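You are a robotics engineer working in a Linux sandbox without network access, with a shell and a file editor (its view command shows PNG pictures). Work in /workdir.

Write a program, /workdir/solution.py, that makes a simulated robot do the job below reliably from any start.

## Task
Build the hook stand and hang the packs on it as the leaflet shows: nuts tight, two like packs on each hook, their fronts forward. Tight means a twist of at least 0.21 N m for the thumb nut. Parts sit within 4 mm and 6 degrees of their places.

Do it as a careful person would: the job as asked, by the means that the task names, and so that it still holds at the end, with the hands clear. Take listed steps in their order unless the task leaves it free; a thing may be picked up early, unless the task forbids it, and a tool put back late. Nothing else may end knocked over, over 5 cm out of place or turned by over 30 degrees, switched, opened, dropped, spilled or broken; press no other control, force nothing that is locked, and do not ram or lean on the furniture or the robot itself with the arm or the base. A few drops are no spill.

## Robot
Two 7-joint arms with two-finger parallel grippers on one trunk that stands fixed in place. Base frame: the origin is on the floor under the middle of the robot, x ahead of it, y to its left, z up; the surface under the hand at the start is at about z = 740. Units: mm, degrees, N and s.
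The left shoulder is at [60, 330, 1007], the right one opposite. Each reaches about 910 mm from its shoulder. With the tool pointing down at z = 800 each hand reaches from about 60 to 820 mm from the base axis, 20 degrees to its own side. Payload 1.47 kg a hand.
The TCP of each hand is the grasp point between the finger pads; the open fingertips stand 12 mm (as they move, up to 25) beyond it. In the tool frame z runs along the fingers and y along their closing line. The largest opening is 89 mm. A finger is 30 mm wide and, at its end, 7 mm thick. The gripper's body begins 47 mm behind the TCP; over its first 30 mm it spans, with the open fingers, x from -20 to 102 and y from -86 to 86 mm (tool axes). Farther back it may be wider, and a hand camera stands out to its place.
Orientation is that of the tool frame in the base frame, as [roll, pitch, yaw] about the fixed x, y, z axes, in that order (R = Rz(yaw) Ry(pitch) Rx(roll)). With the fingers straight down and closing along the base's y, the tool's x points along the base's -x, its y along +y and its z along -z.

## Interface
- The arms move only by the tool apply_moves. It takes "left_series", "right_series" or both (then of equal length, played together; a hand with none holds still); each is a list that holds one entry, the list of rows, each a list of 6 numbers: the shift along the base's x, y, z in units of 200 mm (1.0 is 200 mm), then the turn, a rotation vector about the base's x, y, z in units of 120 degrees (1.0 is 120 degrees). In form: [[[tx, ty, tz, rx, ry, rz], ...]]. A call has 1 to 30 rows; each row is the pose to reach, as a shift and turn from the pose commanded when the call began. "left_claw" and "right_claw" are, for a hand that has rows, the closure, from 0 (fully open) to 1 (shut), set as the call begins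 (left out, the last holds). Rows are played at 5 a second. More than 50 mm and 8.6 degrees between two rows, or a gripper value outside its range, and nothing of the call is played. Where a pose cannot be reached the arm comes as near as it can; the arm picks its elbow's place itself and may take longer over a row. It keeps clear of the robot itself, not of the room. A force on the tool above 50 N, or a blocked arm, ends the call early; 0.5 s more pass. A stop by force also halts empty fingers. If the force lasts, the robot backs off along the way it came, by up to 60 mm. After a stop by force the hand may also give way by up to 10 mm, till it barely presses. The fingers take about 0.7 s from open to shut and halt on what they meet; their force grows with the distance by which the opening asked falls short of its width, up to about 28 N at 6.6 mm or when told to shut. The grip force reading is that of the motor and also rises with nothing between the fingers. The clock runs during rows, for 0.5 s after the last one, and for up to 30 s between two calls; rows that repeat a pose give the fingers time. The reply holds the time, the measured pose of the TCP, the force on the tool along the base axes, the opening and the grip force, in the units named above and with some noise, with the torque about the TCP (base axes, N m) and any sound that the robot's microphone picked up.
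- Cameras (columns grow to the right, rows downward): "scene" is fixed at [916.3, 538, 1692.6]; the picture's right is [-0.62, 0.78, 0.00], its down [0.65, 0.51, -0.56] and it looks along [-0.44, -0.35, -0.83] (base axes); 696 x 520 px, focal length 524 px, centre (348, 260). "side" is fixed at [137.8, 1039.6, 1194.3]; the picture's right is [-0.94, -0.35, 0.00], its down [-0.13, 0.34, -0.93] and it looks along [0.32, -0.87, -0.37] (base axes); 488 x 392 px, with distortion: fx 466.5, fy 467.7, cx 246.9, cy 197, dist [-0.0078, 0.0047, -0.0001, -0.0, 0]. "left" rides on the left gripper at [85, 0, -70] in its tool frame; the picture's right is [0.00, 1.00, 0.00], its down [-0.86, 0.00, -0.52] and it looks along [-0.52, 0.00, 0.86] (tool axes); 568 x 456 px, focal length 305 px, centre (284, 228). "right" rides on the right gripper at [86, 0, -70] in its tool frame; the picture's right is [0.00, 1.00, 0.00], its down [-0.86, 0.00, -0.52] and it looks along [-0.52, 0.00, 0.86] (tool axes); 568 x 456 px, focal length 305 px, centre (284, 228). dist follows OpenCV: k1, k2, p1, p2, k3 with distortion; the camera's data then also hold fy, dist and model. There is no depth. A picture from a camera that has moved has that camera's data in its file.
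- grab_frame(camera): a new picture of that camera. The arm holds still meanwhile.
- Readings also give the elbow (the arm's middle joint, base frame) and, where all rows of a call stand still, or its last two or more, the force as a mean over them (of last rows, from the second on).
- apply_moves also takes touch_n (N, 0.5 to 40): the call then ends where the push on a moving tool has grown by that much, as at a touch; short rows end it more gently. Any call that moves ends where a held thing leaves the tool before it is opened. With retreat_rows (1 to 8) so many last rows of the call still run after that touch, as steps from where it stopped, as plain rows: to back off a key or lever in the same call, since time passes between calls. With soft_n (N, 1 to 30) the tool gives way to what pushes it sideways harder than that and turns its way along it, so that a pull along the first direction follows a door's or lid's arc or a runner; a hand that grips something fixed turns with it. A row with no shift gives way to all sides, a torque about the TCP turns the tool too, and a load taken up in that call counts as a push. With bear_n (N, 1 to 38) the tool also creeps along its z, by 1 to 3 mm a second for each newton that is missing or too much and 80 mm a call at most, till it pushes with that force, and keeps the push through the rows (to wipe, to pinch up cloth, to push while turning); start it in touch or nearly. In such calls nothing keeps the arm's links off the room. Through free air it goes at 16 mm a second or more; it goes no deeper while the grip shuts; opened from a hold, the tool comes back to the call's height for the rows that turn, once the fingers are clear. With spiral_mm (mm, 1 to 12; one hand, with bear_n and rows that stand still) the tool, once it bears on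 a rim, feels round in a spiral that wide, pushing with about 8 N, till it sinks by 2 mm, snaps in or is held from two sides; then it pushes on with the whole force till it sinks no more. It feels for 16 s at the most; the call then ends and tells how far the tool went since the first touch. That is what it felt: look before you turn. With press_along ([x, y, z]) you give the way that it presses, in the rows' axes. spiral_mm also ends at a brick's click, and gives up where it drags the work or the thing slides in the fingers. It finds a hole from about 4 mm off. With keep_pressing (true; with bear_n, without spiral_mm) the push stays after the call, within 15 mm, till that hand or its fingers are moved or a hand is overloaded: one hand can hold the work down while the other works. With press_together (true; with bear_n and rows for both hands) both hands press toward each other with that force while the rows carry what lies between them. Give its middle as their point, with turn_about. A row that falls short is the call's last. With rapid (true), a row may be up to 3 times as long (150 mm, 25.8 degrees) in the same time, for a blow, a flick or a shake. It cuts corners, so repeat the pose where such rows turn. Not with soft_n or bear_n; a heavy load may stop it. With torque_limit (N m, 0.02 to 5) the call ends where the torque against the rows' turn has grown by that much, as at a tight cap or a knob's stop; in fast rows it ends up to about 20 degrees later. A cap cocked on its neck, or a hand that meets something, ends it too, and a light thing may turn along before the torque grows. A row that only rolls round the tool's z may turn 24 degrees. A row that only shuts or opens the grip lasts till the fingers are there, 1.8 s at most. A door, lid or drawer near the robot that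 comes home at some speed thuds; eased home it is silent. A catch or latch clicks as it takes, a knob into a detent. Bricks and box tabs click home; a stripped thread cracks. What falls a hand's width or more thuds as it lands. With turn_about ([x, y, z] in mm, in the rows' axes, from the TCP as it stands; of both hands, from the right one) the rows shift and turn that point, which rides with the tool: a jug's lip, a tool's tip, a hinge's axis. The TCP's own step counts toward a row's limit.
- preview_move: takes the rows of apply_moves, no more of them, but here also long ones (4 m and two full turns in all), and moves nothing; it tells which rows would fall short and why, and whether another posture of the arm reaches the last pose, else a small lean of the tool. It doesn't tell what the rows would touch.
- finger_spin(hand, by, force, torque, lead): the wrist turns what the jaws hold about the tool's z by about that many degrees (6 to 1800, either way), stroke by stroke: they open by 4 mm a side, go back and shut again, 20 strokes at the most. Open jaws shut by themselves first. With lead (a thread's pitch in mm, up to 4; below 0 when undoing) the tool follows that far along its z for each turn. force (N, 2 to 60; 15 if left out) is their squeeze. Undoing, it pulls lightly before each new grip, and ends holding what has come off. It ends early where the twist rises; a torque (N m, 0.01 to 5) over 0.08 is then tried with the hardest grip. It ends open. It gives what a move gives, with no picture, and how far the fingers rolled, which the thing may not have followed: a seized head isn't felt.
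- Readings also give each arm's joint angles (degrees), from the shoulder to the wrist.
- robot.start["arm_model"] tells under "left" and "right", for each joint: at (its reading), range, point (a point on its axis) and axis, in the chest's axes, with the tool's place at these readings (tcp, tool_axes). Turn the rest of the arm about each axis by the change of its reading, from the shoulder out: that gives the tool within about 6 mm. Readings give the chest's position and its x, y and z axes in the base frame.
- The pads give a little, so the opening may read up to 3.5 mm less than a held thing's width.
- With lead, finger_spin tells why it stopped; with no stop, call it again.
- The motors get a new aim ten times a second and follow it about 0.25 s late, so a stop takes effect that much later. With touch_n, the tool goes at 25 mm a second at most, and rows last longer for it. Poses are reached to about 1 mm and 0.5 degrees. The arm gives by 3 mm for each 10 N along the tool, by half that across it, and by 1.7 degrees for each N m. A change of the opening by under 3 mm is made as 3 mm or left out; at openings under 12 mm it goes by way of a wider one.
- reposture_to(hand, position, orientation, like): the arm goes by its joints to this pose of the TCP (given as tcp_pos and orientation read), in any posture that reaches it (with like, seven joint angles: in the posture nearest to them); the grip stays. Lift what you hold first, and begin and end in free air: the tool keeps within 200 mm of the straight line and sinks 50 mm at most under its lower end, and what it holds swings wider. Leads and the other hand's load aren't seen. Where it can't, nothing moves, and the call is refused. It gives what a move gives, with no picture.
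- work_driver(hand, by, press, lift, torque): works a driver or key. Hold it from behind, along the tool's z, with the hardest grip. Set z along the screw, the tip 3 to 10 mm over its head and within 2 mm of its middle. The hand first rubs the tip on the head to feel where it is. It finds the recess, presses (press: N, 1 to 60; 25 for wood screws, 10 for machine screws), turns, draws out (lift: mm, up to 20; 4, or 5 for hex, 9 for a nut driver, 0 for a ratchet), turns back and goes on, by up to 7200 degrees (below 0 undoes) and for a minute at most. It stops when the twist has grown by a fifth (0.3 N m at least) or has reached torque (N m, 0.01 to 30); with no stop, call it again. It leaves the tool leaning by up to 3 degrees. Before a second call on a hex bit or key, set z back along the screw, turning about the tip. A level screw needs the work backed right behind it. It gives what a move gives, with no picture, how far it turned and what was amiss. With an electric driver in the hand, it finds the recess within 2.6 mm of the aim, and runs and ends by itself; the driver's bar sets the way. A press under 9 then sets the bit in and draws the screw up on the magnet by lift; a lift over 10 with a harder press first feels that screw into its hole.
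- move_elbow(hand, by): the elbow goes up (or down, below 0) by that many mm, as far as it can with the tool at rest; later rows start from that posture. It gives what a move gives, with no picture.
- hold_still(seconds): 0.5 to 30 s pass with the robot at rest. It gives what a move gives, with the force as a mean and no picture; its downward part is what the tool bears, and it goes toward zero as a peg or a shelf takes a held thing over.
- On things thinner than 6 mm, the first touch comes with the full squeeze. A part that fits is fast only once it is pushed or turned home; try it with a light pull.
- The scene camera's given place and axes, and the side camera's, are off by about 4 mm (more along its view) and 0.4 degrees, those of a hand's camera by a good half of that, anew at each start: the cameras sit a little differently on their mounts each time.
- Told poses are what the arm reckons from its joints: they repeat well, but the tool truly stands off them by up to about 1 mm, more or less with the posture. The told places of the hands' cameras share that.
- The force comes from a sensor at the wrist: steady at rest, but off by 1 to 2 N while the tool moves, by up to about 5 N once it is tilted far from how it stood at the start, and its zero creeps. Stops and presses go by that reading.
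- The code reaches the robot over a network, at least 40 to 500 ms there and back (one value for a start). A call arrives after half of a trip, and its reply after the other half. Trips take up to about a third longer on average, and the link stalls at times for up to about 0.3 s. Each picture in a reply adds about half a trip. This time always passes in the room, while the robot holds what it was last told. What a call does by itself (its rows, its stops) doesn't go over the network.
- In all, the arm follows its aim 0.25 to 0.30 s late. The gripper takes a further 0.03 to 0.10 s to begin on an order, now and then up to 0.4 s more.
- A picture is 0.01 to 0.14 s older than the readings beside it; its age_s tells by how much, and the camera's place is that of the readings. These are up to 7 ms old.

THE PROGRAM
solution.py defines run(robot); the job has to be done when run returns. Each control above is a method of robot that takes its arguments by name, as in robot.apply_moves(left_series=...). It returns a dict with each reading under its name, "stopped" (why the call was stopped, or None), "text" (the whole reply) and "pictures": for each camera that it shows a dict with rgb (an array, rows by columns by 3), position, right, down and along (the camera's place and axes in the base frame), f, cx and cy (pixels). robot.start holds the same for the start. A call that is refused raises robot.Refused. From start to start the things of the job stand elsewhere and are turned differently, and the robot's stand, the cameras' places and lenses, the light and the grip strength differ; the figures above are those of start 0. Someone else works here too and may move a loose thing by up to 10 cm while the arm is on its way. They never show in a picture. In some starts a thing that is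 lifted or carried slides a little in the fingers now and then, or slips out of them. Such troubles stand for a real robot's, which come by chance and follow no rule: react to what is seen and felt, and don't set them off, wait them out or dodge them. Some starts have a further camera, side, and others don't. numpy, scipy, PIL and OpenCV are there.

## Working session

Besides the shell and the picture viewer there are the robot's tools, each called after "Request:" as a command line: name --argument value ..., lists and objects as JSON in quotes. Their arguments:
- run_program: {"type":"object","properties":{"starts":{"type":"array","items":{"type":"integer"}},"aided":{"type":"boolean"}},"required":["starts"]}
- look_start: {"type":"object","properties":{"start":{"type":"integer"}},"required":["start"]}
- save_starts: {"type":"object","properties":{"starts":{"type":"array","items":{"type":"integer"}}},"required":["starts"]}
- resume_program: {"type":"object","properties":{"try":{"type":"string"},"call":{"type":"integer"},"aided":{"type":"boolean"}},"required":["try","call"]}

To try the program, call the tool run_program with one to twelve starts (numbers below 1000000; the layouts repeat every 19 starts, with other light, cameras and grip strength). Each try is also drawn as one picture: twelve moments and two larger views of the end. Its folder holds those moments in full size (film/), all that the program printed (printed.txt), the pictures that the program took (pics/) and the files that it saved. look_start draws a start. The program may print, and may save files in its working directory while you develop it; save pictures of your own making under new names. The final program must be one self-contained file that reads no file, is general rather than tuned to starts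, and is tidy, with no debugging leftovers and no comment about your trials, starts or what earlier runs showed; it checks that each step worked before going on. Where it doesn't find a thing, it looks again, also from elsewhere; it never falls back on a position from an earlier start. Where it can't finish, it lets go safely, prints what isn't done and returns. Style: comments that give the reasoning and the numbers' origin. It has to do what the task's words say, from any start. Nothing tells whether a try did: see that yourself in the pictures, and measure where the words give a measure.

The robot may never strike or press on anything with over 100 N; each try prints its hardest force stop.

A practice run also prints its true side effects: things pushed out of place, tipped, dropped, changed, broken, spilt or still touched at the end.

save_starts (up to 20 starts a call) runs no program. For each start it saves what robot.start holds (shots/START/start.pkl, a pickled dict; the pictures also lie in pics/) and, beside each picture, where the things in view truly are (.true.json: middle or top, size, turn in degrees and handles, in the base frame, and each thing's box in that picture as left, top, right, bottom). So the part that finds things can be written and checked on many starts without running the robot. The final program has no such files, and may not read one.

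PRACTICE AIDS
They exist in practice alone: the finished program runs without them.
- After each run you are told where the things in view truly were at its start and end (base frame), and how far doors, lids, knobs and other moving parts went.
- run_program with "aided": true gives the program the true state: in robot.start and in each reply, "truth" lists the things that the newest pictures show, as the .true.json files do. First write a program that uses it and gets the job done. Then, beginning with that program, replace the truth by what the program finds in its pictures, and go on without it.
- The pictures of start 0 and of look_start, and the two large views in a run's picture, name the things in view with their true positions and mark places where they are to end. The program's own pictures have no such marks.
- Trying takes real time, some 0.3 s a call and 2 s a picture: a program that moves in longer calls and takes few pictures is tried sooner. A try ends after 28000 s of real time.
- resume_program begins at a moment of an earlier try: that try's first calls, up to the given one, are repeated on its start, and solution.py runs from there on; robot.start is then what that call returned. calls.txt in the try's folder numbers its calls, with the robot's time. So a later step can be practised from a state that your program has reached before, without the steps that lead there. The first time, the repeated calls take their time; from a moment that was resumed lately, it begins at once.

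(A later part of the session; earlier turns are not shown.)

```bash
cd /workdir && cat src/e_arm.py
```

```text
# ---------------------------------------------------------------- the arms

class Trouble(Exception):
    """A step did not go as planned."""


def split(R):
    """A tool orientation as a lean from straight down (a rotation vector) and a spin about the vertical."""
    lean = unit(np.cross(-EZ, R[:, 2])) * angle(-EZ, R[:, 2])
    return lean, heading((from_rotvec(-lean) @ R @ DOWN)[:, 0])


def tool_axes(spin, lean=(0, 0, 0)):
    return from_rotvec(lean) @ turn(EZ, spin) @ DOWN


def backed(T, distance):
    """The tool drawn back along its fingers."""
    return shifted(T, -distance * T[:3, 2])


class Kinematics:
    """The arm's joints, from the model that the robot gives."""

    WRIST = 247.0                # from the TCP back to the wrist's height, by that model

    def __init__(self, model, chest, side):
        self.side = side
        self.at = np.array(model['at'], float)
        self.low, self.high = np.array(model['range'], float).T
        self.points = carry(chest, model['point'])
        self.axes = unit(model['axis']) @ chest[:3, :3].T
        self.cross = np.array([np.cross(np.eye(3), a) for a in self.axes])
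        self.tool = chest @ pose(model['tcp'], Rotation.from_matrix(np.transpose(model['tool_axes'])).as_matrix())
        self.shoulder = self.points[0]
        # The first joint reads 0 when the arm points straight ahead; it may count either way round.
        self.sense = np.sign(self.axes[0][2])

    def forward(self, q):
        """The tool's pose, and each joint's place and axis."""
        a = np.radians(q - self.at)[:, None, None]
        turns = np.eye(3) + np.sin(a) * self.cross + (1 - np.cos(a)) * (self.cross @ self.cross)
        R, p, points, axes = np.eye(3), np.zeros(3), [], []
        for Q, point, axis in zip(turns, self.points, self.axes):
            points.append(R @ point + p)
            axes.append(R @ axis)
            R = R @ Q
            p = points[-1] - R @ point
        return pose(p, R) @ self.tool, np.array(points), np.array(axes)

    def converge(self, T, q):
        """Joint angles near q that reach T with the elbow as upright as may be, or None."""
        q = np.array(q, float)
        for _ in range(30):
            now, points, axes = self.forward(q)
            error = np.r_[(T[:3, 3] - now[:3, 3]) / 300, np.radians(rotvec(T[:3, :3] @ now[:3, :3].T))]
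            if norm(error) < 3e-3:
                return q
            J = np.c_[np.cross(axes, now[:3, 3] - points) / 300, axes].T
            J[:, 2] *= 0.2
            step = J.T @ np.linalg.solve(J @ J.T + (1e-4 + 0.02 * norm(error)) * np.eye(6), error)
            step[2] *= 0.2
            q += np.degrees(step) * min(1.0, 0.5 / np.abs(step).max())
            q[3] = max(q[3], 30.0)
        return None

    def solve(self, T, margin=10.0):
        """An elbow-up posture for the pose, off the joints' ends, the trunk and the other arm's side; or None."""
        wrist = backed(T, self.WRIST)[:3, 3]
        if not 190 + margin < norm(wrist - self.shoulder) < 745 - 2 * margin:
            return None
        if min(norm(wrist[:2] - xy) for xy in (0, self.shoulder[:2] * (1, -1))) < 210 + 2 * margin or self.side * T[1, 3] < 2 * margin - 300:
            return None
        a = heading(wrist - self.shoulder)
        # The last joint is at its end when the camera's side of the hand faces the shoulder.
        first = self.sense * a, 10, 0, 110, 0, 60, self.sense * wrap(a - split(T[:3, :3])[1] - 180)
        q = self.converge(T, first)
        if q is not None:
            q[[4, 6]] = wrap(q[[4, 6]])
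        if q is None or q[3] < 30 + margin or np.any(q < self.low + margin) or np.any(q > self.high - margin):
            return None
        return q

    def polar(self, T, q=None):
        """A pose as radius, bearing, height, roll and lean about the shoulder. Even steps in these suit the joints."""
        lean, spin = split(T[:3, :3])
        d = T[:3, 3] - self.shoulder
        a, last = heading(d), 0 if q is None else self.sense * q[6]
        return np.r_[norm(d[:2]), a, T[2, 3], last + wrap(a - spin - 180 - last), (turn(EZ, -a) @ lean)[:2]]

    def unpolar(self, u):
        R = turn(EZ, u[1])
        return pose(self.shoulder * (1, 1, 0) + R @ (u[0], 0, u[2]), R @ tool_axes(-180 - u[3], (u[4], u[5], 0)))

    @staticmethod
    def rows_between(u, v):
        """How many rows the way takes, a little under the 50 mm and 8.6 degrees that one may have."""
        d = v - u
        mm = norm([d[0], np.radians(d[1]) * max(u[0], v[0]), d[2]])
        return max(mm / 46, np.hypot(d[1] - d[3], norm(d[4:]) + abs(np.radians(d[1])) * max(norm(u[4:]), norm(v[4:]))) / 7.6)


class Load:
    """What a hand holds: G is the tool's pose in the thing's frame."""

    def __init__(self, thing, G, width):
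        self.thing, self.G, self.width = thing, G, width


class Dropped(Trouble):
    def __init__(self, thing):
        super().__init__(f'the {thing} slipped out of the fingers')
        self.thing = thing


class Arm:
    def __init__(self, robot, name):
        self.robot, self.name = robot, name
        self.side = 1 if name == 'left' else -1
        start = robot.start
        chest = pose(start['chest position'], np.transpose(start['chest axes']))
        self.joints = Kinematics(start['arm_model'][name], chest, self.side)
        self.camera, self.load = Camera(), None
        # Beside its shoulder and above everything, the hand is out of the other one's way.
        self.parking = pose((300, 560 * self.side, 1080), tool_axes(100 * self.side))
        self.read(start)
        self.aim, self.arrivals = self.T.copy(), 0

    def read(self, reply):
        n = self.name
        self.T = pose(reply[n + '_tcp_pos'], Rotation.from_euler('xyz', reply[n + '_orientation'], degrees=True).as_matrix())
        self.q = np.array(reply[n + '_joint angles'], float)
        self.opening, self.stopped = reply[n + '_opening'], reply['stopped'] or ''
        if self.load:
            self.load.thing.T = self.T @ inv(self.load.G)

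    def call(self, tool, **arguments):
        """Any tool that moves this arm by itself."""
        self.read(getattr(self.robot, tool)(hand=self.name, **arguments))
        self.aim, self.arrivals = self.T.copy(), 0

    def series(self, poses):
        """The poses as rows, in their units of 200 mm and 120 degrees; the turns count on past half a turn."""
        rows, last = [], np.zeros(3)
        for T in poses:
            v = rotvec(T[:3, :3] @ self.aim[:3, :3].T)
            last = min(v, v - 360 * unit(v), key=lambda w: norm(w - last))
            rows.append(np.r_[(T[:3, 3] - self.aim[:3, 3]) / 200, last / 120].tolist())
        return {self.name + '_series': [rows]}

    def gets_through(self, poses):
        picked = np.linspace(len(poses) - 1, 0, min(len(poses), 30)).round().astype(int)[::-1]
        try:
            return 'every row is in reach' in self.robot.preview_move(**self.series([poses[i] for i in picked]))['text']
        except self.robot.Refused:
            return False

    def play(self, poses, opening=None, **options):
        """One call of apply_moves through these poses. Tells whether the last one was reached."""
        if opening is not None:
            options[self.name + '_claw'] = float(np.clip(1 - opening / OPEN, 0, 1))
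        self.read(self.robot.apply_moves(**self.series(poses), **options))
        distance, twist = apart(self.T, poses[-1])
        arrived = not self.stopped and distance < 5 and twist < 3
        # Rows count from the commanded pose, which is not told. After a stop it is near the measured one,
        # and from then on the mean of the readings in free air gives it.
        if not arrived or 'bear_n' in options:
            self.aim, self.arrivals = self.T.copy(), 0
        elif 'touch_n' in options or opening is not None:
            self.aim = poses[-1]
        else:
            self.arrivals += 1
            self.aim = between(poses[-1], self.T, max(1 / self.arrivals, 0.25))
        # The pads give by 3.5 mm at the most, so a narrower grip is empty.
        if self.load and ('left the tool' in self.stopped or self.opening < max(self.load.width - 5.5, 0.6)):
            thing, self.load = self.load.thing, None
            raise Dropped(thing)
        return arrived

    def follow(self, poses, **options):
        """Plays any number of rows, and one more for the arm to catch up."""
        poses = poses + poses[-1:]
        while poses:
            # Rows are turns from the call's first pose, so a call must stay short of half a turn.
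            n = next((i for i, T in enumerate(poses[:30]) if apart(T, self.aim)[1] > 160), 30)
            if not self.play(poses[:n], **options):
                return False
            poses = poses[n:]
        return True

    def move(self, *targets, pace=20.0, **options):
        """Goes straight to each target in turn, pace mm a row."""
        return self.follow(line([self.aim, *targets], pace), **options)

    def grip(self, opening):
        self.play([self.aim] * 2, opening)

    def open_to(self, opening):
        if abs(opening - self.opening) > 1.5:
            self.grip(opening)

    def reposture(self, T):
        q = self.joints.solve(T, 0)
        try:
            self.call('reposture_to', position=T[:3, 3].tolist(), **({} if q is None else {'like': q.tolist()}),
                      orientation=Rotation.from_matrix(T[:3, :3]).as_euler('xyz', degrees=True).tolist())
        except self.robot.Refused:
            return False
        return apart(self.T, T)[0] < 5

    def look(self):
        picture = self.robot.grab_frame(camera=self.name)['pictures'][self.name]
        return View(self.camera, picture, self.T[:3, 3], self.opening)
```

```bash
cd /workdir && sed -n 1,330p src/f_plan.py
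```

```text
# ---------------------------------------------------------------- room to move

ROOMY = 15.0                     # clearance on the way; things are known to about 3 mm, and the arm cuts corners a little
SNUG = 1.8                       # least clearance at a grip: 1 mm for the arm and 0.8 for the measurement
SWAY = 2.5                       # a hanging pack may be brushed aside by this much
OVER_ALL = TABLE + 110           # above a standing pack, wherever someone may have put it
OVER_FLAT = TABLE + 45           # above whatever lies flat
FOREARM = 65.0                   # radius of the wrist and the forearm
STEEPEST = 72                    # degrees; if the hand leans more than this, its body meets the table
HOVER = 55.0                     # the hand comes and goes along its fingers for this far


class World:
    """The things on the table, as far as they are known."""

    def __init__(self, things=(), table=None):
        self.things, self.table = list(things), table

    def known(self, *without):
        return [t for t in self.things if t not in without]

    def bodies(self, *without):
        return [(t.shape, t.T) for t in self.known(*without)]

    def gap(self, shape, poses, without=(), enough=ROOMY):
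        """The least distance of a shape, at any of these poses, from the things."""
        for T, thing in itertools.product(poses, self.known(*without)):
            if enough > -3:
                sway = SWAY if thing.slot and thing.shape is PACK else 0
                enough = gap(shape, T, thing.shape, thing.T, enough - sway) + sway
        return enough

    def margin(self, V):
        """The distance of points from the table's top, and from the wall at its far edge."""
        return min(V[:, 2].min() - TABLE, self.table.V[:, 0].max() - V[:, 0].max() if self.table else np.inf)

    def hand_room(self, opening, poses, without=(), enough=ROOMY):
        hand = hand_shape(opening)[0]
        return self.gap(hand, poses, without, min(enough, *(self.margin(carry(T, hand.V)) for T in poses)))

    def swing_room(self, a, b, T):
        """The room for the fingers to go from one opening to another; a thing may stand between them."""
        return min(self.hand_room(w, [T]) for w in (a, b, *range(0, int(OPEN), 18)) if min(a, b) <= w <= max(a, b))

    def caught(self, thing):
        """For a hook whose wire passes through the board's rail: the point where it does, in the hook's frame."""
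        wire = np.linspace(WIRE[0], WIRE[1], 30)
        for board in (t for t in self.things if t.shape is BOARD and thing.shape is HOOK):
            inside = BOARD.solids[1].distance(carry(inv(board.T) @ thing.T, wire)) < -1
            if inside.sum() > 3:
                return tuple(wire[inside].mean(0))
        return None

    def arm_room(self, arm, q):
        points = arm.joints.forward(q)[1]
        P = np.linspace(points[4], points[3], 5)
        return min([P[:, 2].min() - TABLE] + [t.shape.distance(carry(inv(t.T), P)).min() for t in self.things]) - FOREARM

    def clearance(self, arm, T, opening):
        """The room round the hand and its load with the tool at T, and how far they are over the height to travel at."""
        bodies, held = [(hand_shape(opening)[0], T)], []
        if arm.load:
            held.append(arm.load.thing)
            bodies.append((arm.load.thing.shape, T @ inv(arm.load.G)))
        V, floor = np.vstack([carry(S, shape.V) for shape, S in bodies]), OVER_ALL
        if held and len(self.things) == sum(STOCK.values()):
            # A load stays low wherever no tall thing can have been put: one may be moved by 100 mm, and is 60 wide.
            tall = [t.middle[:2] for t in self.known(*held) if t.kind.loose and not t.slot and carry(t.T, t.shape.V)[:, 2].max() > OVER_FLAT - 10]
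            floor = np.where((norm(V[:, None, :2] - np.reshape(tall, (-1, 2))) < 140).any(1), OVER_ALL, OVER_FLAT)
        return min(self.margin(V), *(self.gap(shape, [S], held) for shape, S in bodies)), (V[:, 2] - floor).min()

    def lookout(self, arm, thing, distances, earlier, then=None):
        """A pose from which the camera sees the thing well, and from another side than in the earlier views."""
        k, point = arm.joints, thing.middle
        P = carry(thing.T, thing.shape.hull[::len(thing.shape.hull) // 24])
        held = [arm.load.thing] if arm.load else []
        others = [(t.shape, t.T) for t in self.known(thing, *held) if t.shape not in (BASE, BOARD)]
        here, next_stop = k.polar(arm.aim, arm.q), None if then is None else k.polar(then)
        options = []
        for spin, (back, oblique) in itertools.product(range(0, 360, 20), ((0, 0), (15, 1.0), (-20, 0.7))):
            R = turn(EZ, spin) @ turn(EY, back) @ DOWN
            along = R @ MOUNT[:3, 2]
            # Costs are in seconds of travel. Two views tell the depth well when they are 40 degrees apart.
            alike = sum(0.4 * max(40 - angle(along, point - v.origin), 0) for v in earlier)
            for i, distance in enumerate(distances):
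                T = pose(point - distance * along - R @ MOUNT[:3, 3], R)
                u = k.polar(T)
                travel = k.rows_between(here, u) + (0 if then is None else 0.6 * k.rows_between(u, next_stop))
                options.append((0.2 * travel + oblique + alike + 2.5 * i, T))
        best = np.inf, None
        for cost, T in sorted(options, key=lambda o: o[0]):
            if cost >= best[0]:
                break
            q = k.solve(T, 14)
            if q is None or self.arm_room(arm, q) < 5:
                continue
            room, height = self.clearance(arm, T, arm.opening if held else OPEN)
            if room >= ROOMY and height > -5 and (held or self.swing_room(0, OPEN, T) > 8):
                origin = carry(T, MOUNT[:3, 3])
                hidden = np.any([shape.entry(S, origin, P - origin) < 0.97 for shape, S in others], 0)
                best = min(best, (cost + 12 * np.mean(hidden), T), key=lambda o: o[0])
        return best[1]

    def spots(self, thing, near, shun=()):
        """Free places on the table, well spread, those on the way between the near points first."""
        P = np.array(list(itertools.product(GRID_X[::10], GRID_Y[::10], [TABLE + 5])))
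        P = P[self.table.distance(P) < -60]
        free = np.min([t.shape.distance(carry(inv(t.T), P)) for t in self.known(thing)], 0)
        cost = sum(norm(P - p) for p in near) + 6 * np.maximum(130 - free, 0) + np.maximum(P[:, 0] - 600, 0)
        cost[np.any([free < 45] + [norm(P - p) < 170 for p in shun], 0)] = np.inf
        for _ in range(14):
            p = P[cost.argmin()]
            if np.isfinite(cost.min()):
                yield p[:2]
            cost[norm(P - p) < 100] = np.inf


class Router:
    """Finds a way from where an arm is to a goal. A way is a list of polar poses (see Kinematics.polar)."""

    def __init__(self, world, arm, goal):
        self.world, self.arm, self.joints, self.goal = world, arm, arm.joints, goal
        self.a, self.b = arm.joints.polar(arm.aim, arm.q), arm.joints.polar(goal, arm.joints.solve(goal, -1))
        self.ends = [(T[:2, 3], *world.clearance(arm, T, arm.opening)) for T in (arm.aim, goal)]

    def free(self, u):
        T = self.joints.unpolar(u)
        room, height = self.world.clearance(self.arm, T, self.arm.opening)
        # Near the two ends, little more room can be asked for than there is at them.
        near = [(norm(T[:2, 3] - xy), *rest) for xy, *rest in self.ends]
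        if (room < min(ROOMY, *(min(r, 7) + 0.3 * d for d, r, h in near)) - 1.5
                or height < min(0, *(h + 1.5 * max(d - 30, 0) for d, r, h in near)) - 3):
            return False
        q = self.joints.solve(T, -1)
        return q is not None and self.world.arm_room(self.arm, q) > -5

    def stations(self, way, per_row=2):
        """Even steps along a way, less its first pose."""
        return [w for u, v in zip(way, way[1:]) for w in np.linspace(u, v, per_row * int(np.ceil(self.joints.rows_between(u, v))) + 1)[1:]]

    def passable(self, way):
        stations = self.stations(way)
        return all(self.free(u) for first in (2, 0, 1, 3) for u in stations[first::4])

    def low_way(self, aside):
        """The lowest way over a track that bends aside by so much. It climbs as late, and sinks as early, as it can."""
        a, b = (self.joints.unpolar(u)[:3, 3] for u in (self.a, self.b))
        via = np.r_[self.joints.polar(pose((a + b) / 2 + aside * unit(np.cross(EZ, b - a))))[:2], (self.a + self.b)[2:] / 2]
        track = [self.a, via, self.b] if aside else [self.a, self.b]
        way = np.array([self.a] + self.stations([u * (1, 1, 0, 1, 1, 1) for u in track])[:-1] + [self.b])
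        i, j = 0, len(way) - 1
        while j - i > 1:
            z = min(way[i, 2], way[j, 2])
            i, j, n = (i + 1, j, i + 1) if way[i, 2] == z else (i, j - 1, j - 1)
            way[n, 2] = z
            while not self.free(way[n]):
                way[n, 2] += 15
                if way[n, 2] > 1150:
                    return None
        way[:, 2] = ndimage.maximum_filter1d(way[:, 2], 3)
        return [self.a, *way, self.b]

    def risk(self, way):
        """What slips out bounces about as far as it has fallen, and must not get over the table's edge."""
        load = self.arm.load
        poses = [self.joints.unpolar(u) @ inv(load.G) for u in self.stations(way, 1)]
        falls = np.array([lowest(load.thing.shape, T) - TABLE + 15 for T in poses])
        return (np.exp(np.minimum(self.world.table.distance(np.array(poses)[:, :3, 3]) / falls, 1)) + falls / 600).sum()

    def grow(self, tree, target):
        """Extends the nearest of these ways toward the target, as far as it is free."""
        way = min(tree, key=lambda way: self.joints.rows_between(way[-1], target))
        tree.append(way + list(itertools.takewhile(self.free, self.stations([way[-1], target])))[-1:])
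        return tree[-1]

    def explore(self):
        """Ways grown from both ends toward random poses till they meet, with the needless corners left out."""
        random, trees = np.random.default_rng(0), [[[self.a]], [[self.b]]]
        for i in range(300):
            target = self.a + (self.b - self.a) * random.random(3)[[0, 0, 0, 1, 2, 2]] + random.normal(0, (110, 14, 0, 25, 10, 10))
            target[2:4] = random.uniform(min(self.a[2], self.b[2]), 1150), np.clip(target[3], -160, 160)
            if i % 5 > 2:
                target = trees[i % 2][random.integers(len(trees[i % 2]))][-1] + random.normal((-20, 0, 40, 0, 0, 0), (40, 4, 25, 10, 8, 8))
            one = self.grow(trees[i % 2], target)
            other = self.grow(trees[1 - i % 2], one[-1])
            if np.allclose(one[-1], other[-1]):
                way, short = (one + other[-2::-1])[::-1 if i % 2 else 1], [self.a]
                while len(way) > 1:
                    way = way[next((n for n in range(len(way) - 1, 1, -1) if self.passable([way[0], way[n]])), 1):]
                    short.append(way[0])
                yield short
                trees = [[[self.a]], [[self.b]]]

    def ways(self):
        if self.arm.load:
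            yield from sorted(filter(None, map(self.low_way, (0, -80, 80, -170, 170))), key=self.risk)
        for z in np.arange(min(self.a[2], self.b[2]), 1160, 30):
            yield [self.a, *(np.r_[u[:2], max(u[2], z), u[3:]] for u in (self.a, self.b)), self.b]
        yield from self.explore()

    def rows(self):
        """The poses to play, or None. The arm tells whether it gets through them from the posture that it is in."""
        for way in itertools.islice(filter(self.passable, self.ways()), 4):
            poses = [self.arm.aim] + [self.joints.unpolar(u) for u in self.stations(way, 1)[:-1]] + [self.goal]
            steps = np.diff(np.array(poses)[:, :3, 3], axis=0)
            # A repeated row at each corner keeps the lagging arm from cutting it.
            corners = [False] + [norm(unit(s) - unit(t)) * norm(s) > 15 for s, t in zip(steps, steps[1:])] + [False]
            if self.arm.gets_through(poses[1:]):
                return line([T for T, corner in zip(poses, corners) for _ in range(1 + corner)], 49, 8.4)
        return None


# ---------------------------------------------------------------- where parts go

class Slot:
    """A part's place on its mates.

    way: the poses in the mate's frame that the part passes on its way in;
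    slack: how far short of the last one it may come to rest; steepest: how far the tool may lean there.
    """

    def __init__(self, name, kind, colour, mates, way, slack=2.5, steepest=60):
        self.name, self.kind, self.colour, self.mates = name, KINDS[kind], colour, mates
        self.way, self.slack, self.steepest = way, slack, steepest
        self.thing, self.steps, self.troubles, self.misfits = None, 0, 0, 0
        self.fast, self.later = kind != 'nut', []
        for mate in mates:
            mate.later.append(self)

    @property
    def pinned(self):
        """Whether later parts hold this one in."""
        return any(slot.thing for slot in self.later)

    def error(self):
        """How far the part is off its place: mm at its middle, and degrees."""
        T, want = self.thing.T, self.poses()[-1]
        return self.kind.differ(T, want)[0], min(apart(T @ S, want)[1] for S in self.kind.alike)

    def within(self, share=1.0):
        """Whether the part is in this share of the task's 4 mm and 6 degrees."""
        return bool(np.all(np.less(self.error(), (4 * share, 6 * share))))

    def poses(self):
        frame = self.mates[0].thing.T
        if len(self.mates) == 2:
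            # The bar goes on the two studs, wherever the posts' play has left them.
            a, b = (carry(m.thing.T, POST_TOP * EZ) for m in self.mates)
            frame = flat_pose(*((a + b) / 2 - POST_TOP * EZ), heading(b - a))
        # Parts stay upright on a mate that leans: a pack about its hole, the others about their foot.
        pivot = PACK_HOLE * EZ * (self.kind.shape is PACK)
        return [flat_pose(*carry(frame @ P, pivot), yaw_of(frame)) @ pose(R=P[:3, :3]) @ pose(-pivot) for P in self.way]


class Spot:
    """A place on the table to put something down, for another grip or out of the way.

    spare: how far over the table it is let go, where a leaning finger's corner would touch first.
    """

    mates, slack, steepest = [], 5.0, STEEPEST

    def __init__(self, T, spare=0.0):
        self.T, self.spare = T, spare

    def poses(self):
        return [shifted(self.T, 30 * EZ), shifted(self.T, self.spare * EZ)]


def way_down(x, y, *heights):
    return [pose((x, y, z)) for z in heights]


def pack_way(row, lean):
    """The middle of the hole follows the wire, and sinks till the hole's rim lies on it. The pack comes leaning back.

    It hangs with its foot 1.2 degrees back; that and the hook's sag put its middle 1.5 mm behind the hole's aim.
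    """
    on_wire = np.array([0, row - 1.5, np.interp(row - 1.5, WIRE[::-1, 1], WIRE[::-1, 2])])
    holes = [WIRE[2] + (0, -23, 1), WIRE[2] + (0, -4, 1), WIRE[2], WIRE[1], on_wire, on_wire - (HOLE_R - WIRE_R) * EZ]
    leans = -lean * np.array([1, 0.7, 0.6, 0.4, 0, 0]) + (0, 0, 0, 0, 1.2, 1.2)
    return [pose(p, turn(EX, a)) @ pose(-PACK_HOLE * EZ) for p, a in zip(holes, leans)]


def sagged(T):
    """The pose of a hook that bears a pack: it has tipped over the bar's front edge."""
    return turned(T, turn(T[:3, 0], SAG - np.degrees(np.arcsin(T[2, 1]))), carry(T, (0, -7.9, SADDLE_ROOF)))


def leaflet_steps(base):
    """The slots in the leaflet's order: base, posts, bar, nuts, hooks, back row, front row."""
    ground = Slot('base', 'base', 'green', [], [])
    ground.thing, base.slot, base.placed = base, ground, True
    posts = [Slot(f'{side} post', 'post', 'grey', [ground], way_down(x, SOCKET_Y, SOCKET_TOP + 14, PLATE), slack=10)
             for side, x in (('left', -SOCKET_X), ('right', SOCKET_X))]
    # A bar that was lying on its side is brought with the hand level.
    bar = Slot('crossbar', 'bar', 'green', posts, way_down(0, 0, POST_TOP + 14, POST_SHOULDER), slack=5, steepest=90)
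    # The thread takes the nut 5 to 7 mm over the bar; beside the stud it would stop at 11.5.
    nuts = [Slot(post.name.replace('post', 'nut'), 'nut', 'dark', [post], way_down(0, 0, POST_TOP + 14, POST_SHOULDER + BAR_TOP),
                 slack=9.3, steepest=4) for post in posts]
    hooks = [Slot(f'hook {i + 1}', 'hook', 'dark', [bar], way_down(x, 0, BAR_TOP + 17, BAR_TOP - SADDLE_ROOF))
             for i, x in enumerate(HOOK_X)]
    # Where the wires point away from the robot, the arm only reaches round their tips with the hand leaning toward it.
    lean = 16 * max(-base.T[0, 1], 0)
    packs = [Slot(f'{name} {colour} pack', 'pack', colour, [hook], pack_way(row, lean), slack=3.0)
             for name, row in zip(('back', 'front'), ROWS) for colour, hook in zip(COLOURS, hooks)]
    bar.later += nuts
    for back, front in zip(packs, packs[len(hooks):]):
        back.later.append(front)
    return posts + [bar] + nuts + hooks + packs


# ---------------------------------------------------------------- grips

class Grip:
    """A way to hold a thing: G is the tool's pose in its frame."""

    def __init__(self, G, width, cost=0.0):
        self.G, self.width, self.cost = G, width, cost


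class Grips:
    """All ways to hold one kind of thing, and the ways (best first) to lay it on the table between two grips.

    A family of grips is (points between the pads, the closing line, the width, {(offset, reach): cost}, a further cost).
    The fingers come from any side of the closing line; their ends reach so far past the point, and stand off it sideways.
    Only sure grips put a part in its place; makeshift ones get it out of a corner or turn it over.
    """
```

```bash
cd /workdir && sed -n 331,640p src/f_plan.py
```

```text
    def __init__(self, kind, stations, sure, makeshift):
        self.kind, self.stations, self.all, self.sure = kind, stations, [], 0
        for families, step in ((sure, 7.5), (makeshift, 15.0)):
            self.sure = len(self.all)
            for (points, axis, width, holds, extra), a, side in itertools.product(families, np.arange(0, 360, step), (1, -1)):
                y, z = side * axis, turn(axis, a) @ (EY if axis is EZ else -EZ)
                R = np.c_[np.cross(y, z), y, z]
                self.all += [Grip(pose(point + R @ (offset, 0, reach - fingertip(width)), R), width, cost + extra)
                             for point, ((offset, reach), cost) in itertools.product(points, holds.items())]
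        self.along = np.array([g.G[:3, 2] for g in self.all])
        self.corners = np.array([carry(g.G, hand_shape(g.width + 7)[0].V) for g in self.all], np.float32)
        self.costs = np.array([g.cost for g in self.all])
        self.answers = {}

    def leaning(self, T, steepest):
        """For each twin of the pose and each grip, the cost of the hand's lean; inf if it is too steep or in the table."""
        costs = []
        for S in (T @ S for S in self.kind.alike):
            tilt = np.degrees(np.arccos(np.clip(-self.along @ S[2, :3], -1, 1)))
            free = tilt < steepest + 1
            free[free] = (self.corners[free] @ S[2, :3]).min(1) + S[2, 3] > TABLE + SNUG
            costs.append(np.where(free, 0.12 * tilt + 0.001 * tilt ** 2, np.inf))
        return np.array(costs)

    def fits(self, grip):
        """Whether the fingers get there without meeting the rest of the thing."""
        if grip not in self.answers:
            self.answers[grip] = all(gap(hand_shape(grip.width + spare)[0], backed(grip.G, back), self.kind.shape, np.eye(4), 2) > 1.3
                                     for spare, back in ((4, 0), (16, 0), (10, 15), (10, 35)))
        return self.answers[grip]


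def grid(xs, ys, zs):
    return np.array(list(itertools.product(xs, ys, zs)), float)


def central(costs):
    return {(0, reach): cost for reach, cost in costs.items()}


# The pads' ends and corners reach where a leaning hand cannot go deeper. They always cover 4 mm round the point.
BY_THE_TIPS = {(0, 9): 0, (0, 4): 1.5, (10, 9): 1, (-10, 9): 1, (10, 4): 2.5, (-10, 4): 2.5}
# A bar on its ribs falls on its side once it is tipped by over 30 degrees.
TIPPING_OVER = turn(EX, 135)
# Hanging packs are 14 mm apart, so only the fingers' thin last 13 mm may go between them, and hardly open there.
GRIPS = {g.kind: g for g in (
    Grips(KINDS['post'], [lying(EX)],
          [([(0, 0, 110)], EX, 16, central({12: 0}), 0), (grid([0], (-4, 4), (118, 88)), EX, 16, BY_THE_TIPS, 3)],
          [(grid([0], (-4, 4), (8, 35, 62)), EX, 16, BY_THE_TIPS, 6)]),
    Grips(KINDS['bar'], [lying(EZ), lying(EY), TIPPING_OVER, lying(-EZ)],
          [([(0, 0, 10)], EY, 16, central({6.5: 0, 2: 2}), 0), (grid([18.5], (-3, 3), [12.1]), EZ, 24.2, BY_THE_TIPS, 3)],
          [(grid((0, 66), [0], (4, 16)), EY, 16, BY_THE_TIPS, 6), (grid([84.5], (-4, 4), [12.1]), EZ, 24.2, BY_THE_TIPS, 8)]),
    Grips(KINDS['nut'], [lying(EZ), lying(EX), lying(-EZ)],
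          [([(0, 0, 11.5)], EY, 27, central({7: 0, 3: 2.5}), 0)],
          [(grid([0], [0], (8.5, 14.5)), EY, 27, BY_THE_TIPS, 3), ([(0, 0, 9)], EZ, NUT_TOP, BY_THE_TIPS, 8)]),
    Grips(KINDS['hook'], [lying(up) for up in (EZ, EX, -EX, -EY, -EZ)],
          [([(0, 0, 21)], EY, 22.8, central({8.5: 0, 2: 2, -4: 4}), 0), (grid([0], (0, 5.5), [25]), EX, 19.8, central({12: 0, 5: 1, 0: 3}), 3)],
          [(grid((-6, 6), [0], (5, 16, 27.5)), EY, 22.8, BY_THE_TIPS, 5), (grid([0], (-7, 7), [27]), EX, 19.8, BY_THE_TIPS, 5),
           (grid([0], (-10, 10), (5, 15)), EX, 19.8, BY_THE_TIPS, 8)]
          + [([(0, -30, 6.9), (0, -56, 7.8)], axis, 2 * WIRE_R, BY_THE_TIPS, 10) for axis in (EX, EZ)]),
    Grips(KINDS['pack'], [lying(up) for up in (EZ, EY, -EY, EX, -EX)],
          [([(0, -5, 64.5)], EX, 51.8, central({10: 0, 5: 0.5, 3: 3}), 0), ([(0, -9, 64.5)], EX, 51.8, central({5: 1}), 0),
           ([(0, 0, 50)], EX, 51.8, central({5: 3, -4: 5}), 0), ([(0, 0, 45)], EY, 21.8, central({10: 3, 0: 5}), 0)],
          [(grid([0], (-6, 6), (8, 36, 64)), EX, 51.8, BY_THE_TIPS, 6), (grid((-20, 20), [0], (8, 36, 64)), EY, 21.8, BY_THE_TIPS, 6)]))}


class Leg:
    """One arm takes a thing with one grip and brings it to a goal."""

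    def __init__(self, arm, thing, grip, goal, take, give):
        self.arm, self.thing, self.grip, self.goal = arm, thing, grip, goal
        take_cost, self.before, self.wide, self.hover, self.away = take
        give_cost, self.after, self.release = give
        self.cost = grip.cost + take_cost + give_cost + (0 if goal.mates else 0.5 * goal.spare)


def cheapest(legs):
    return min(filter(None, legs), key=lambda leg: leg.cost, default=None)


class Planner:
    """Ways to move one thing. Costs are roughly seconds, with more for leaning, tight or awkward grips."""

    def __init__(self, world, thing, arm_costs, failures):
        self.world, self.thing, self.kind, self.arm_costs, self.failures = world, thing, thing.kind, arm_costs, failures
        self.grips, self.answers = GRIPS[thing.kind], {}

    def once(self, key, work):
        if key not in self.answers:
            self.answers[key] = work()
        return self.answers[key]

    def leaning(self, place):
        """Grips.leaning at a pose or a goal. Slots, and a hook that is caught in the rail, need a sure grip."""
        T, steepest, sure = (place, STEEPEST, False) if isinstance(place, np.ndarray) else (place.poses()[-1], place.steepest, place.mates)
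        if place is self.thing.T and self.world.caught(self.thing):
            steepest, sure = 15, True
        costs = self.once((T[2].round(3).tobytes(), steepest), lambda: self.grips.leaning(T, steepest))
        return np.where(np.arange(costs.shape[1]) < self.grips.sure, costs, np.inf) if sure else costs

    def room(self, opening, poses):
        return self.world.hand_room(opening, poses, [self.thing], 6.0)

    def postures(self, arm, grip, poses, leaning, spares):
        """(cost, twin) for each of the part's like turns in which the hand has room, and the arm reaches all these poses."""
        found = []
        for i in np.flatnonzero(np.isfinite(leaning)):
            cost, tools = leaning[i], [T @ self.kind.alike[i] @ grip.G for T in poses]
            if len(found) < 4 and all(self.once((tools[-1].tobytes(), spare), lambda: self.room(grip.width + spare, tools[-1:])) >= SNUG
                                      for spare in spares):
                for tool in tools:
                    q = arm.joints.solve(tool)
                    if q is None or self.world.arm_room(arm, q) < 0:
                        break
                    cost += (0.12 * max(abs(q[6]) - 135, 0) + 0.004 * abs(q[6]) + 0.15 * max(60 - q[3], 0)) / len(poses)
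                    cost += 5 * sum(a is arm and np.all(np.less(apart(F, tool), (60, 20))) for a, F in self.failures)
                else:
                    found.append((cost, self.kind.alike[i]))
        return sorted(found, key=lambda f: f[0])

    def take(self, arm, grip, T, leaning):
        """(cost, twin, opening, hover distance, the hand's first steps with the thing) for taking it at T, or None."""
        slot = self.thing.slot if T is self.thing.T else None
        for cost, S in self.postures(arm, grip, [T], leaning, (7, 0))[:4]:
            tool = T @ S @ grip.G
            # A part leaves its slot the way it came. A thing under the hooks is drawn out low.
            exits = ([(HOVER, [P[:3, 3] - T[:3, 3] for P in slot.poses()[-2::-1]])] if slot else [(HOVER, [42 * EZ])]
                     + [(130, [8 * EZ, 8 * EZ - far * unit(tool[:3, 2] * (1, 1, 0))]) for far in (60, 130) if tool[2, 2] > -0.95])
            spares = [(6, 0)] if slot and self.kind.shape is PACK else [(16, 0), (10, 1.5), (7, 3)]
            for (hover, away), (spare, tight) in itertools.product(exits, spares):
                out = line([tool] + [shifted(tool, d) for d in away], 15)
                if not (slot or self.once((T.tobytes(), np.round(away).tobytes()), lambda: self.comes_out(T, away))):
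                    continue
                room = min(self.room(grip.width + spare, line([backed(tool, hover + 15), tool], 15)), self.room(grip.width, out))
                if room >= SNUG and all(arm.joints.solve(P, 6) is not None for P in (backed(tool, hover), out[-1])) and self.grips.fits(grip):
                    return cost + tight + 0.8 * (6 - room) + 0.02 * norm(away[-1][:2]), S, grip.width + spare, hover, away
        return None

    def comes_out(self, T, away):
        """Whether the thing is free after these steps, with nothing over it, and meets nothing on the level part of them."""
        steps = [shifted(T, d) for d in away]
        above = [shifted(steps[-1], z * EZ) for z in range(0, 101, 20)]
        return (self.world.gap(self.kind.shape, above, [self.thing], 6) > 2
                and self.world.gap(self.kind.shape, line(steps, 10), [self.thing], 6) > -1)

    def give(self, arm, grip, goal, leaning):
        """(cost, twin, opening) for bringing the thing to the goal and letting go, or None."""
        poses = goal.poses()
        built = [t for t in self.world.things if t.slot and goal.mates] + [self.thing]
        if self.once(goal, lambda: self.world.gap(self.kind.shape, poses, built, 25)) < (2 if goal.mates else 25):
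            return None
        for cost, S in self.postures(arm, grip, [poses[0], poses[-1]], leaning, (0,))[:4]:
            tools = [P @ S @ grip.G for P in poses]
            room = self.room(grip.width, line(tools[::-1], 15) + tools[-1:])
            if room < SNUG or arm.joints.solve(backed(tools[-1], HOVER), 6) is None or not self.grips.fits(grip):
                continue
            for spare, tight in [(4.5, 0.5)] if goal.mates and self.kind.shape is PACK else [(12, 0), (6.5, 0.5)]:
                out = self.room(grip.width + spare, line([backed(tools[-1], HOVER + 15), tools[-1]], 15))
                if min(room, out) >= (SNUG if tight else min(room, 5)):
                    return cost + tight + 0.8 * (6 - min(room, out)), S, grip.width + spare
        return None

    def ask(self, arm, i, place, leaning):
        """take at a pose or give at a goal, worked out once only."""
        question, key = (self.take, place.tobytes()) if isinstance(place, np.ndarray) else (self.give, place)
        return self.once((arm, i, key), lambda: question(arm, self.grips.all[i], place, leaning[:, i]))

    def possible(self, place):
        """Whether any grip takes the thing at this pose, or gives it at this goal."""
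        leaning = self.leaning(place)
        costs = leaning.min(0) + self.grips.costs
        return any(self.ask(arm, i, place, leaning) for i in np.argsort(costs)[:np.isfinite(costs).sum()] for arm in self.arm_costs)

    def leg(self, T, goal):
        """The cheapest leg from the pose T to the goal, or None."""
        here, there, end = self.leaning(T), self.leaning(goal), goal.poses()[-1]
        least = self.grips.costs + here.min(0) + there.min(0)
        arms = [arm for arm in self.arm_costs if self.nearby(arm, T) and self.nearby(arm, end)]
        options = [(least[i] + self.arm_costs[arm], i, arm) for i in np.flatnonzero(np.isfinite(least)) for arm in arms]
        # What will be asked again comes first: the present pose, or else the slot. Any one spot is not worth a long search.
        questions = [(T, here), (goal, there)][::-1 if T is not self.thing.T and goal.mates else 1]
        best, patience = None, np.inf if T is self.thing.T and goal.mates else 40
        for cost, i, arm in sorted(options, key=lambda o: o[0]):
            if patience <= 0 or (best and cost > best.cost - 1):
                break
            if self.ask(arm, i, *questions[0]):
                patience -= 1
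                if self.ask(arm, i, *questions[1]):
                    leg = Leg(arm, self.thing, self.grips.all[i], goal, self.ask(arm, i, T, here), self.ask(arm, i, goal, there))
                    leg.cost += self.arm_costs[arm]
                    best = cheapest([best, leg])
        return best

    @staticmethod
    def nearby(arm, T):
        return norm((T[:3, 3] - arm.joints.shoulder)[:2]) < 960 and arm.side * T[1, 3] > -330

    def spots(self, xy, R):
        """The thing lying at xy in this way, at all headings that differ."""
        for yaw in range(0, 360 // len(self.kind.alike) if abs(R[2, 2]) > 0.99 else 360, 30):
            T = self.kind.resting(turn(EZ, yaw) @ R, xy, TABLE)
            if self.world.table.distance(carry(T, self.kind.shape.V)).max() < -25:
                yield Spot(T)

    def legs_to(self, T, xy, R):
        turning = angle(T[2, :3], R[2]) > 45
        return filter(None, (self.leg(T, Spot(spot.T, spare)) for spot in self.spots(xy, R) for spare in (0, 6)[:1 + turning]))

    def detour(self, slot):
        """A leg to a spot from which the slot can be reached; or else to one from which a better way of lying can."""
        thing, stations = self.thing, self.grips.stations
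        for rank, R in enumerate(stations):
            found = []
            near = [thing.middle, (480, 0, TABLE) if rank else slot.poses()[0][:3, 3]]
            for n, xy in enumerate(itertools.islice(self.world.spots(thing, near), 4 if rank else 12)):
                for first in sorted(self.legs_to(thing.T, xy, R), key=lambda leg: leg.cost)[:3 if rank else 12]:
                    onward = (leg for better in stations[:rank] for leg in self.legs_to(first.goal.T, xy, better))
                    second = first if R is TIPPING_OVER else self.leg(first.goal.T, slot) or next(onward, None)
                    found += [(first.cost + second.cost + n, first)] if second else []
                if found and (n or rank):
                    break
            if found:
                return min(found, key=lambda f: f[0])[1]
        return None

    def first_leg(self, slot):
        """The next leg toward the slot, or None."""
        return (self.leg(self.thing.T, slot) or self.detour(slot)) if self.possible(slot) and self.possible(self.thing.T) else None

    def aside(self, shun):
        """A leg to a free spot away from these points, where the thing lies as well as it can."""
        places = list(itertools.islice(self.world.spots(self.thing, [self.thing.middle], shun), 6))
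        legs = (cheapest(self.legs_to(self.thing.T, xy, R)) for R in self.grips.stations for xy in places)
        return next(filter(None, legs), None)

    def flat_tops(self):
        """Points on the thing's top with 8 mm of level surface round them."""
        span, origin = np.arange(-self.kind.radius, self.kind.radius + 8, 4) - 4, self.thing.middle + 2000 * EZ
        rays = grid(span, span, [-2000])
        P = origin + np.minimum(self.kind.shape.entry(self.thing.T, origin, rays), 2)[:, None] * rays
        z = P[:, 2].reshape(len(span), -1)
        return P[((ndimage.maximum_filter(z, 3) - ndimage.minimum_filter(z, 3) < 3) & (z > TABLE + 10)).ravel()]

    def strokes(self):
        """(cost, shift) for the straight slides that leave more room round the thing for a hand, best first."""
        thing, world = self.thing, self.world

        def cramped(d):
            P = thing.middle + d + np.outer((25, 70, 130), EZ)
            room = np.min([t.shape.distance(carry(inv(t.T), P)) for t in world.known(thing) if t.shape not in (BASE, BOARD)], 0)
            far = min(norm((P[0] - arm.joints.shoulder)[:2]) for arm in self.arm_costs) - 650
            return np.maximum(80 - room, 0).mean() + max(far, 0) + max(world.table.distance(P[0]) + 60, 0)

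        raised = shifted(thing.T, 2 * EZ)
        least = min(world.gap(thing.shape, [raised], [thing]), 1) - 0.7
        shifts = [far * turn(EZ, a)[:, 0] for a in range(0, 360, 15) for far in (30, 60, 110)]
        return sorted(((0.5 * cramped(d) + 0.02 * norm(d), d) for d in shifts if cramped(d) < cramped(0 * EZ) - 5
                       and world.gap(thing.shape, line([raised, shifted(raised, d)], 8), [thing]) > least), key=lambda s: s[0])

    def drag(self):
        """A leg in which the shut fingertips press on the thing and draw it into the open; they need less room than a grip."""
        thing, tops, strokes, best = self.thing, self.flat_tops(), self.strokes(), None
        if not (len(tops) and strokes):
            return None
        corners = grid((-15, 15), (-7, 7), [fingertip(0)])
        for tilt, bearing, roll, bold in itertools.product((0, 15, 30, 45, 60, 70), range(0, 360, 20), range(0, 360, 45), (0, 0.5, 2)):
            R = turn(EZ, bearing) @ turn(EY, tilt) @ tool_axes(roll)
            # The hand comes from this bearing. It presses on the middle if it can, and else on the near edge.
            toward = tops - thing.middle
            point = tops[np.argmin(norm(toward[:, :2]) - bold * toward @ turn(EZ, bearing)[:, 0] * 2)]
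            heights = corners @ R[2]
            tool = pose(point - R @ corners[heights < heights.min() + 1].mean(0), R)
            over, cost = shifted(tool, 12 * EZ), 0.12 * tilt + 0.1 * norm((point - thing.middle)[:2])
            coming = line([backed(over, 130), over], 15)
            if (best and cost + strokes[0][0] > best.cost - 1) or self.room(0, [tool]) < 3 or self.world.hand_room(0, coming[::-1], (), 4) < 3:
                continue
            for arm, (more, d) in itertools.product(self.arm_costs, strokes[:20]):
                total, ends = cost + more + self.arm_costs[arm], [coming[0], tool, shifted(tool, d), shifted(coming[4], d)]
                total += 5 * sum(a is arm and np.all(np.less(apart(F, tool), (60, 20))) for a, F in self.failures)
                if (best is None or total < best.cost) and all(self.reaches(arm, T) for T in ends) and self.room(0, line(ends[1:], 12)) >= 3:
                    best = Leg(arm, thing, Grip(inv(thing.T) @ tool, 0), Spot(shifted(thing.T, d)), (total, np.eye(4), 0, 115, [d]), (0, np.eye(4), 0))
        return best

    def reaches(self, arm, T):
        q = self.once((arm, T.tobytes()), lambda: arm.joints.solve(T, 6))
        return q is not None and self.world.arm_room(arm, q) > 0

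    def lay_down(self, arm):
        """A leg to a free spot for the thing as the arm now holds it."""
        grip = Grip(arm.load.G, arm.load.width)
        self.grips.answers[grip] = True
        for xy in self.world.spots(self.thing, [self.thing.middle]):
            legs = []
            for rank, R in enumerate(self.grips.stations + self.kind.rests):
                for spot in self.spots(xy, R):
                    tilts = np.array([angle((spot.T @ S @ grip.G)[:3, 2], -EZ) for S in self.kind.alike])
                    give = self.give(arm, grip, spot, np.where(tilts < STEEPEST, 0.12 * tilts + 6 * rank, np.inf))
                    legs += [Leg(arm, self.thing, grip, spot, (0,) * 5, give)] if give else []
            if legs:
                return cheapest(legs)
        return None
```

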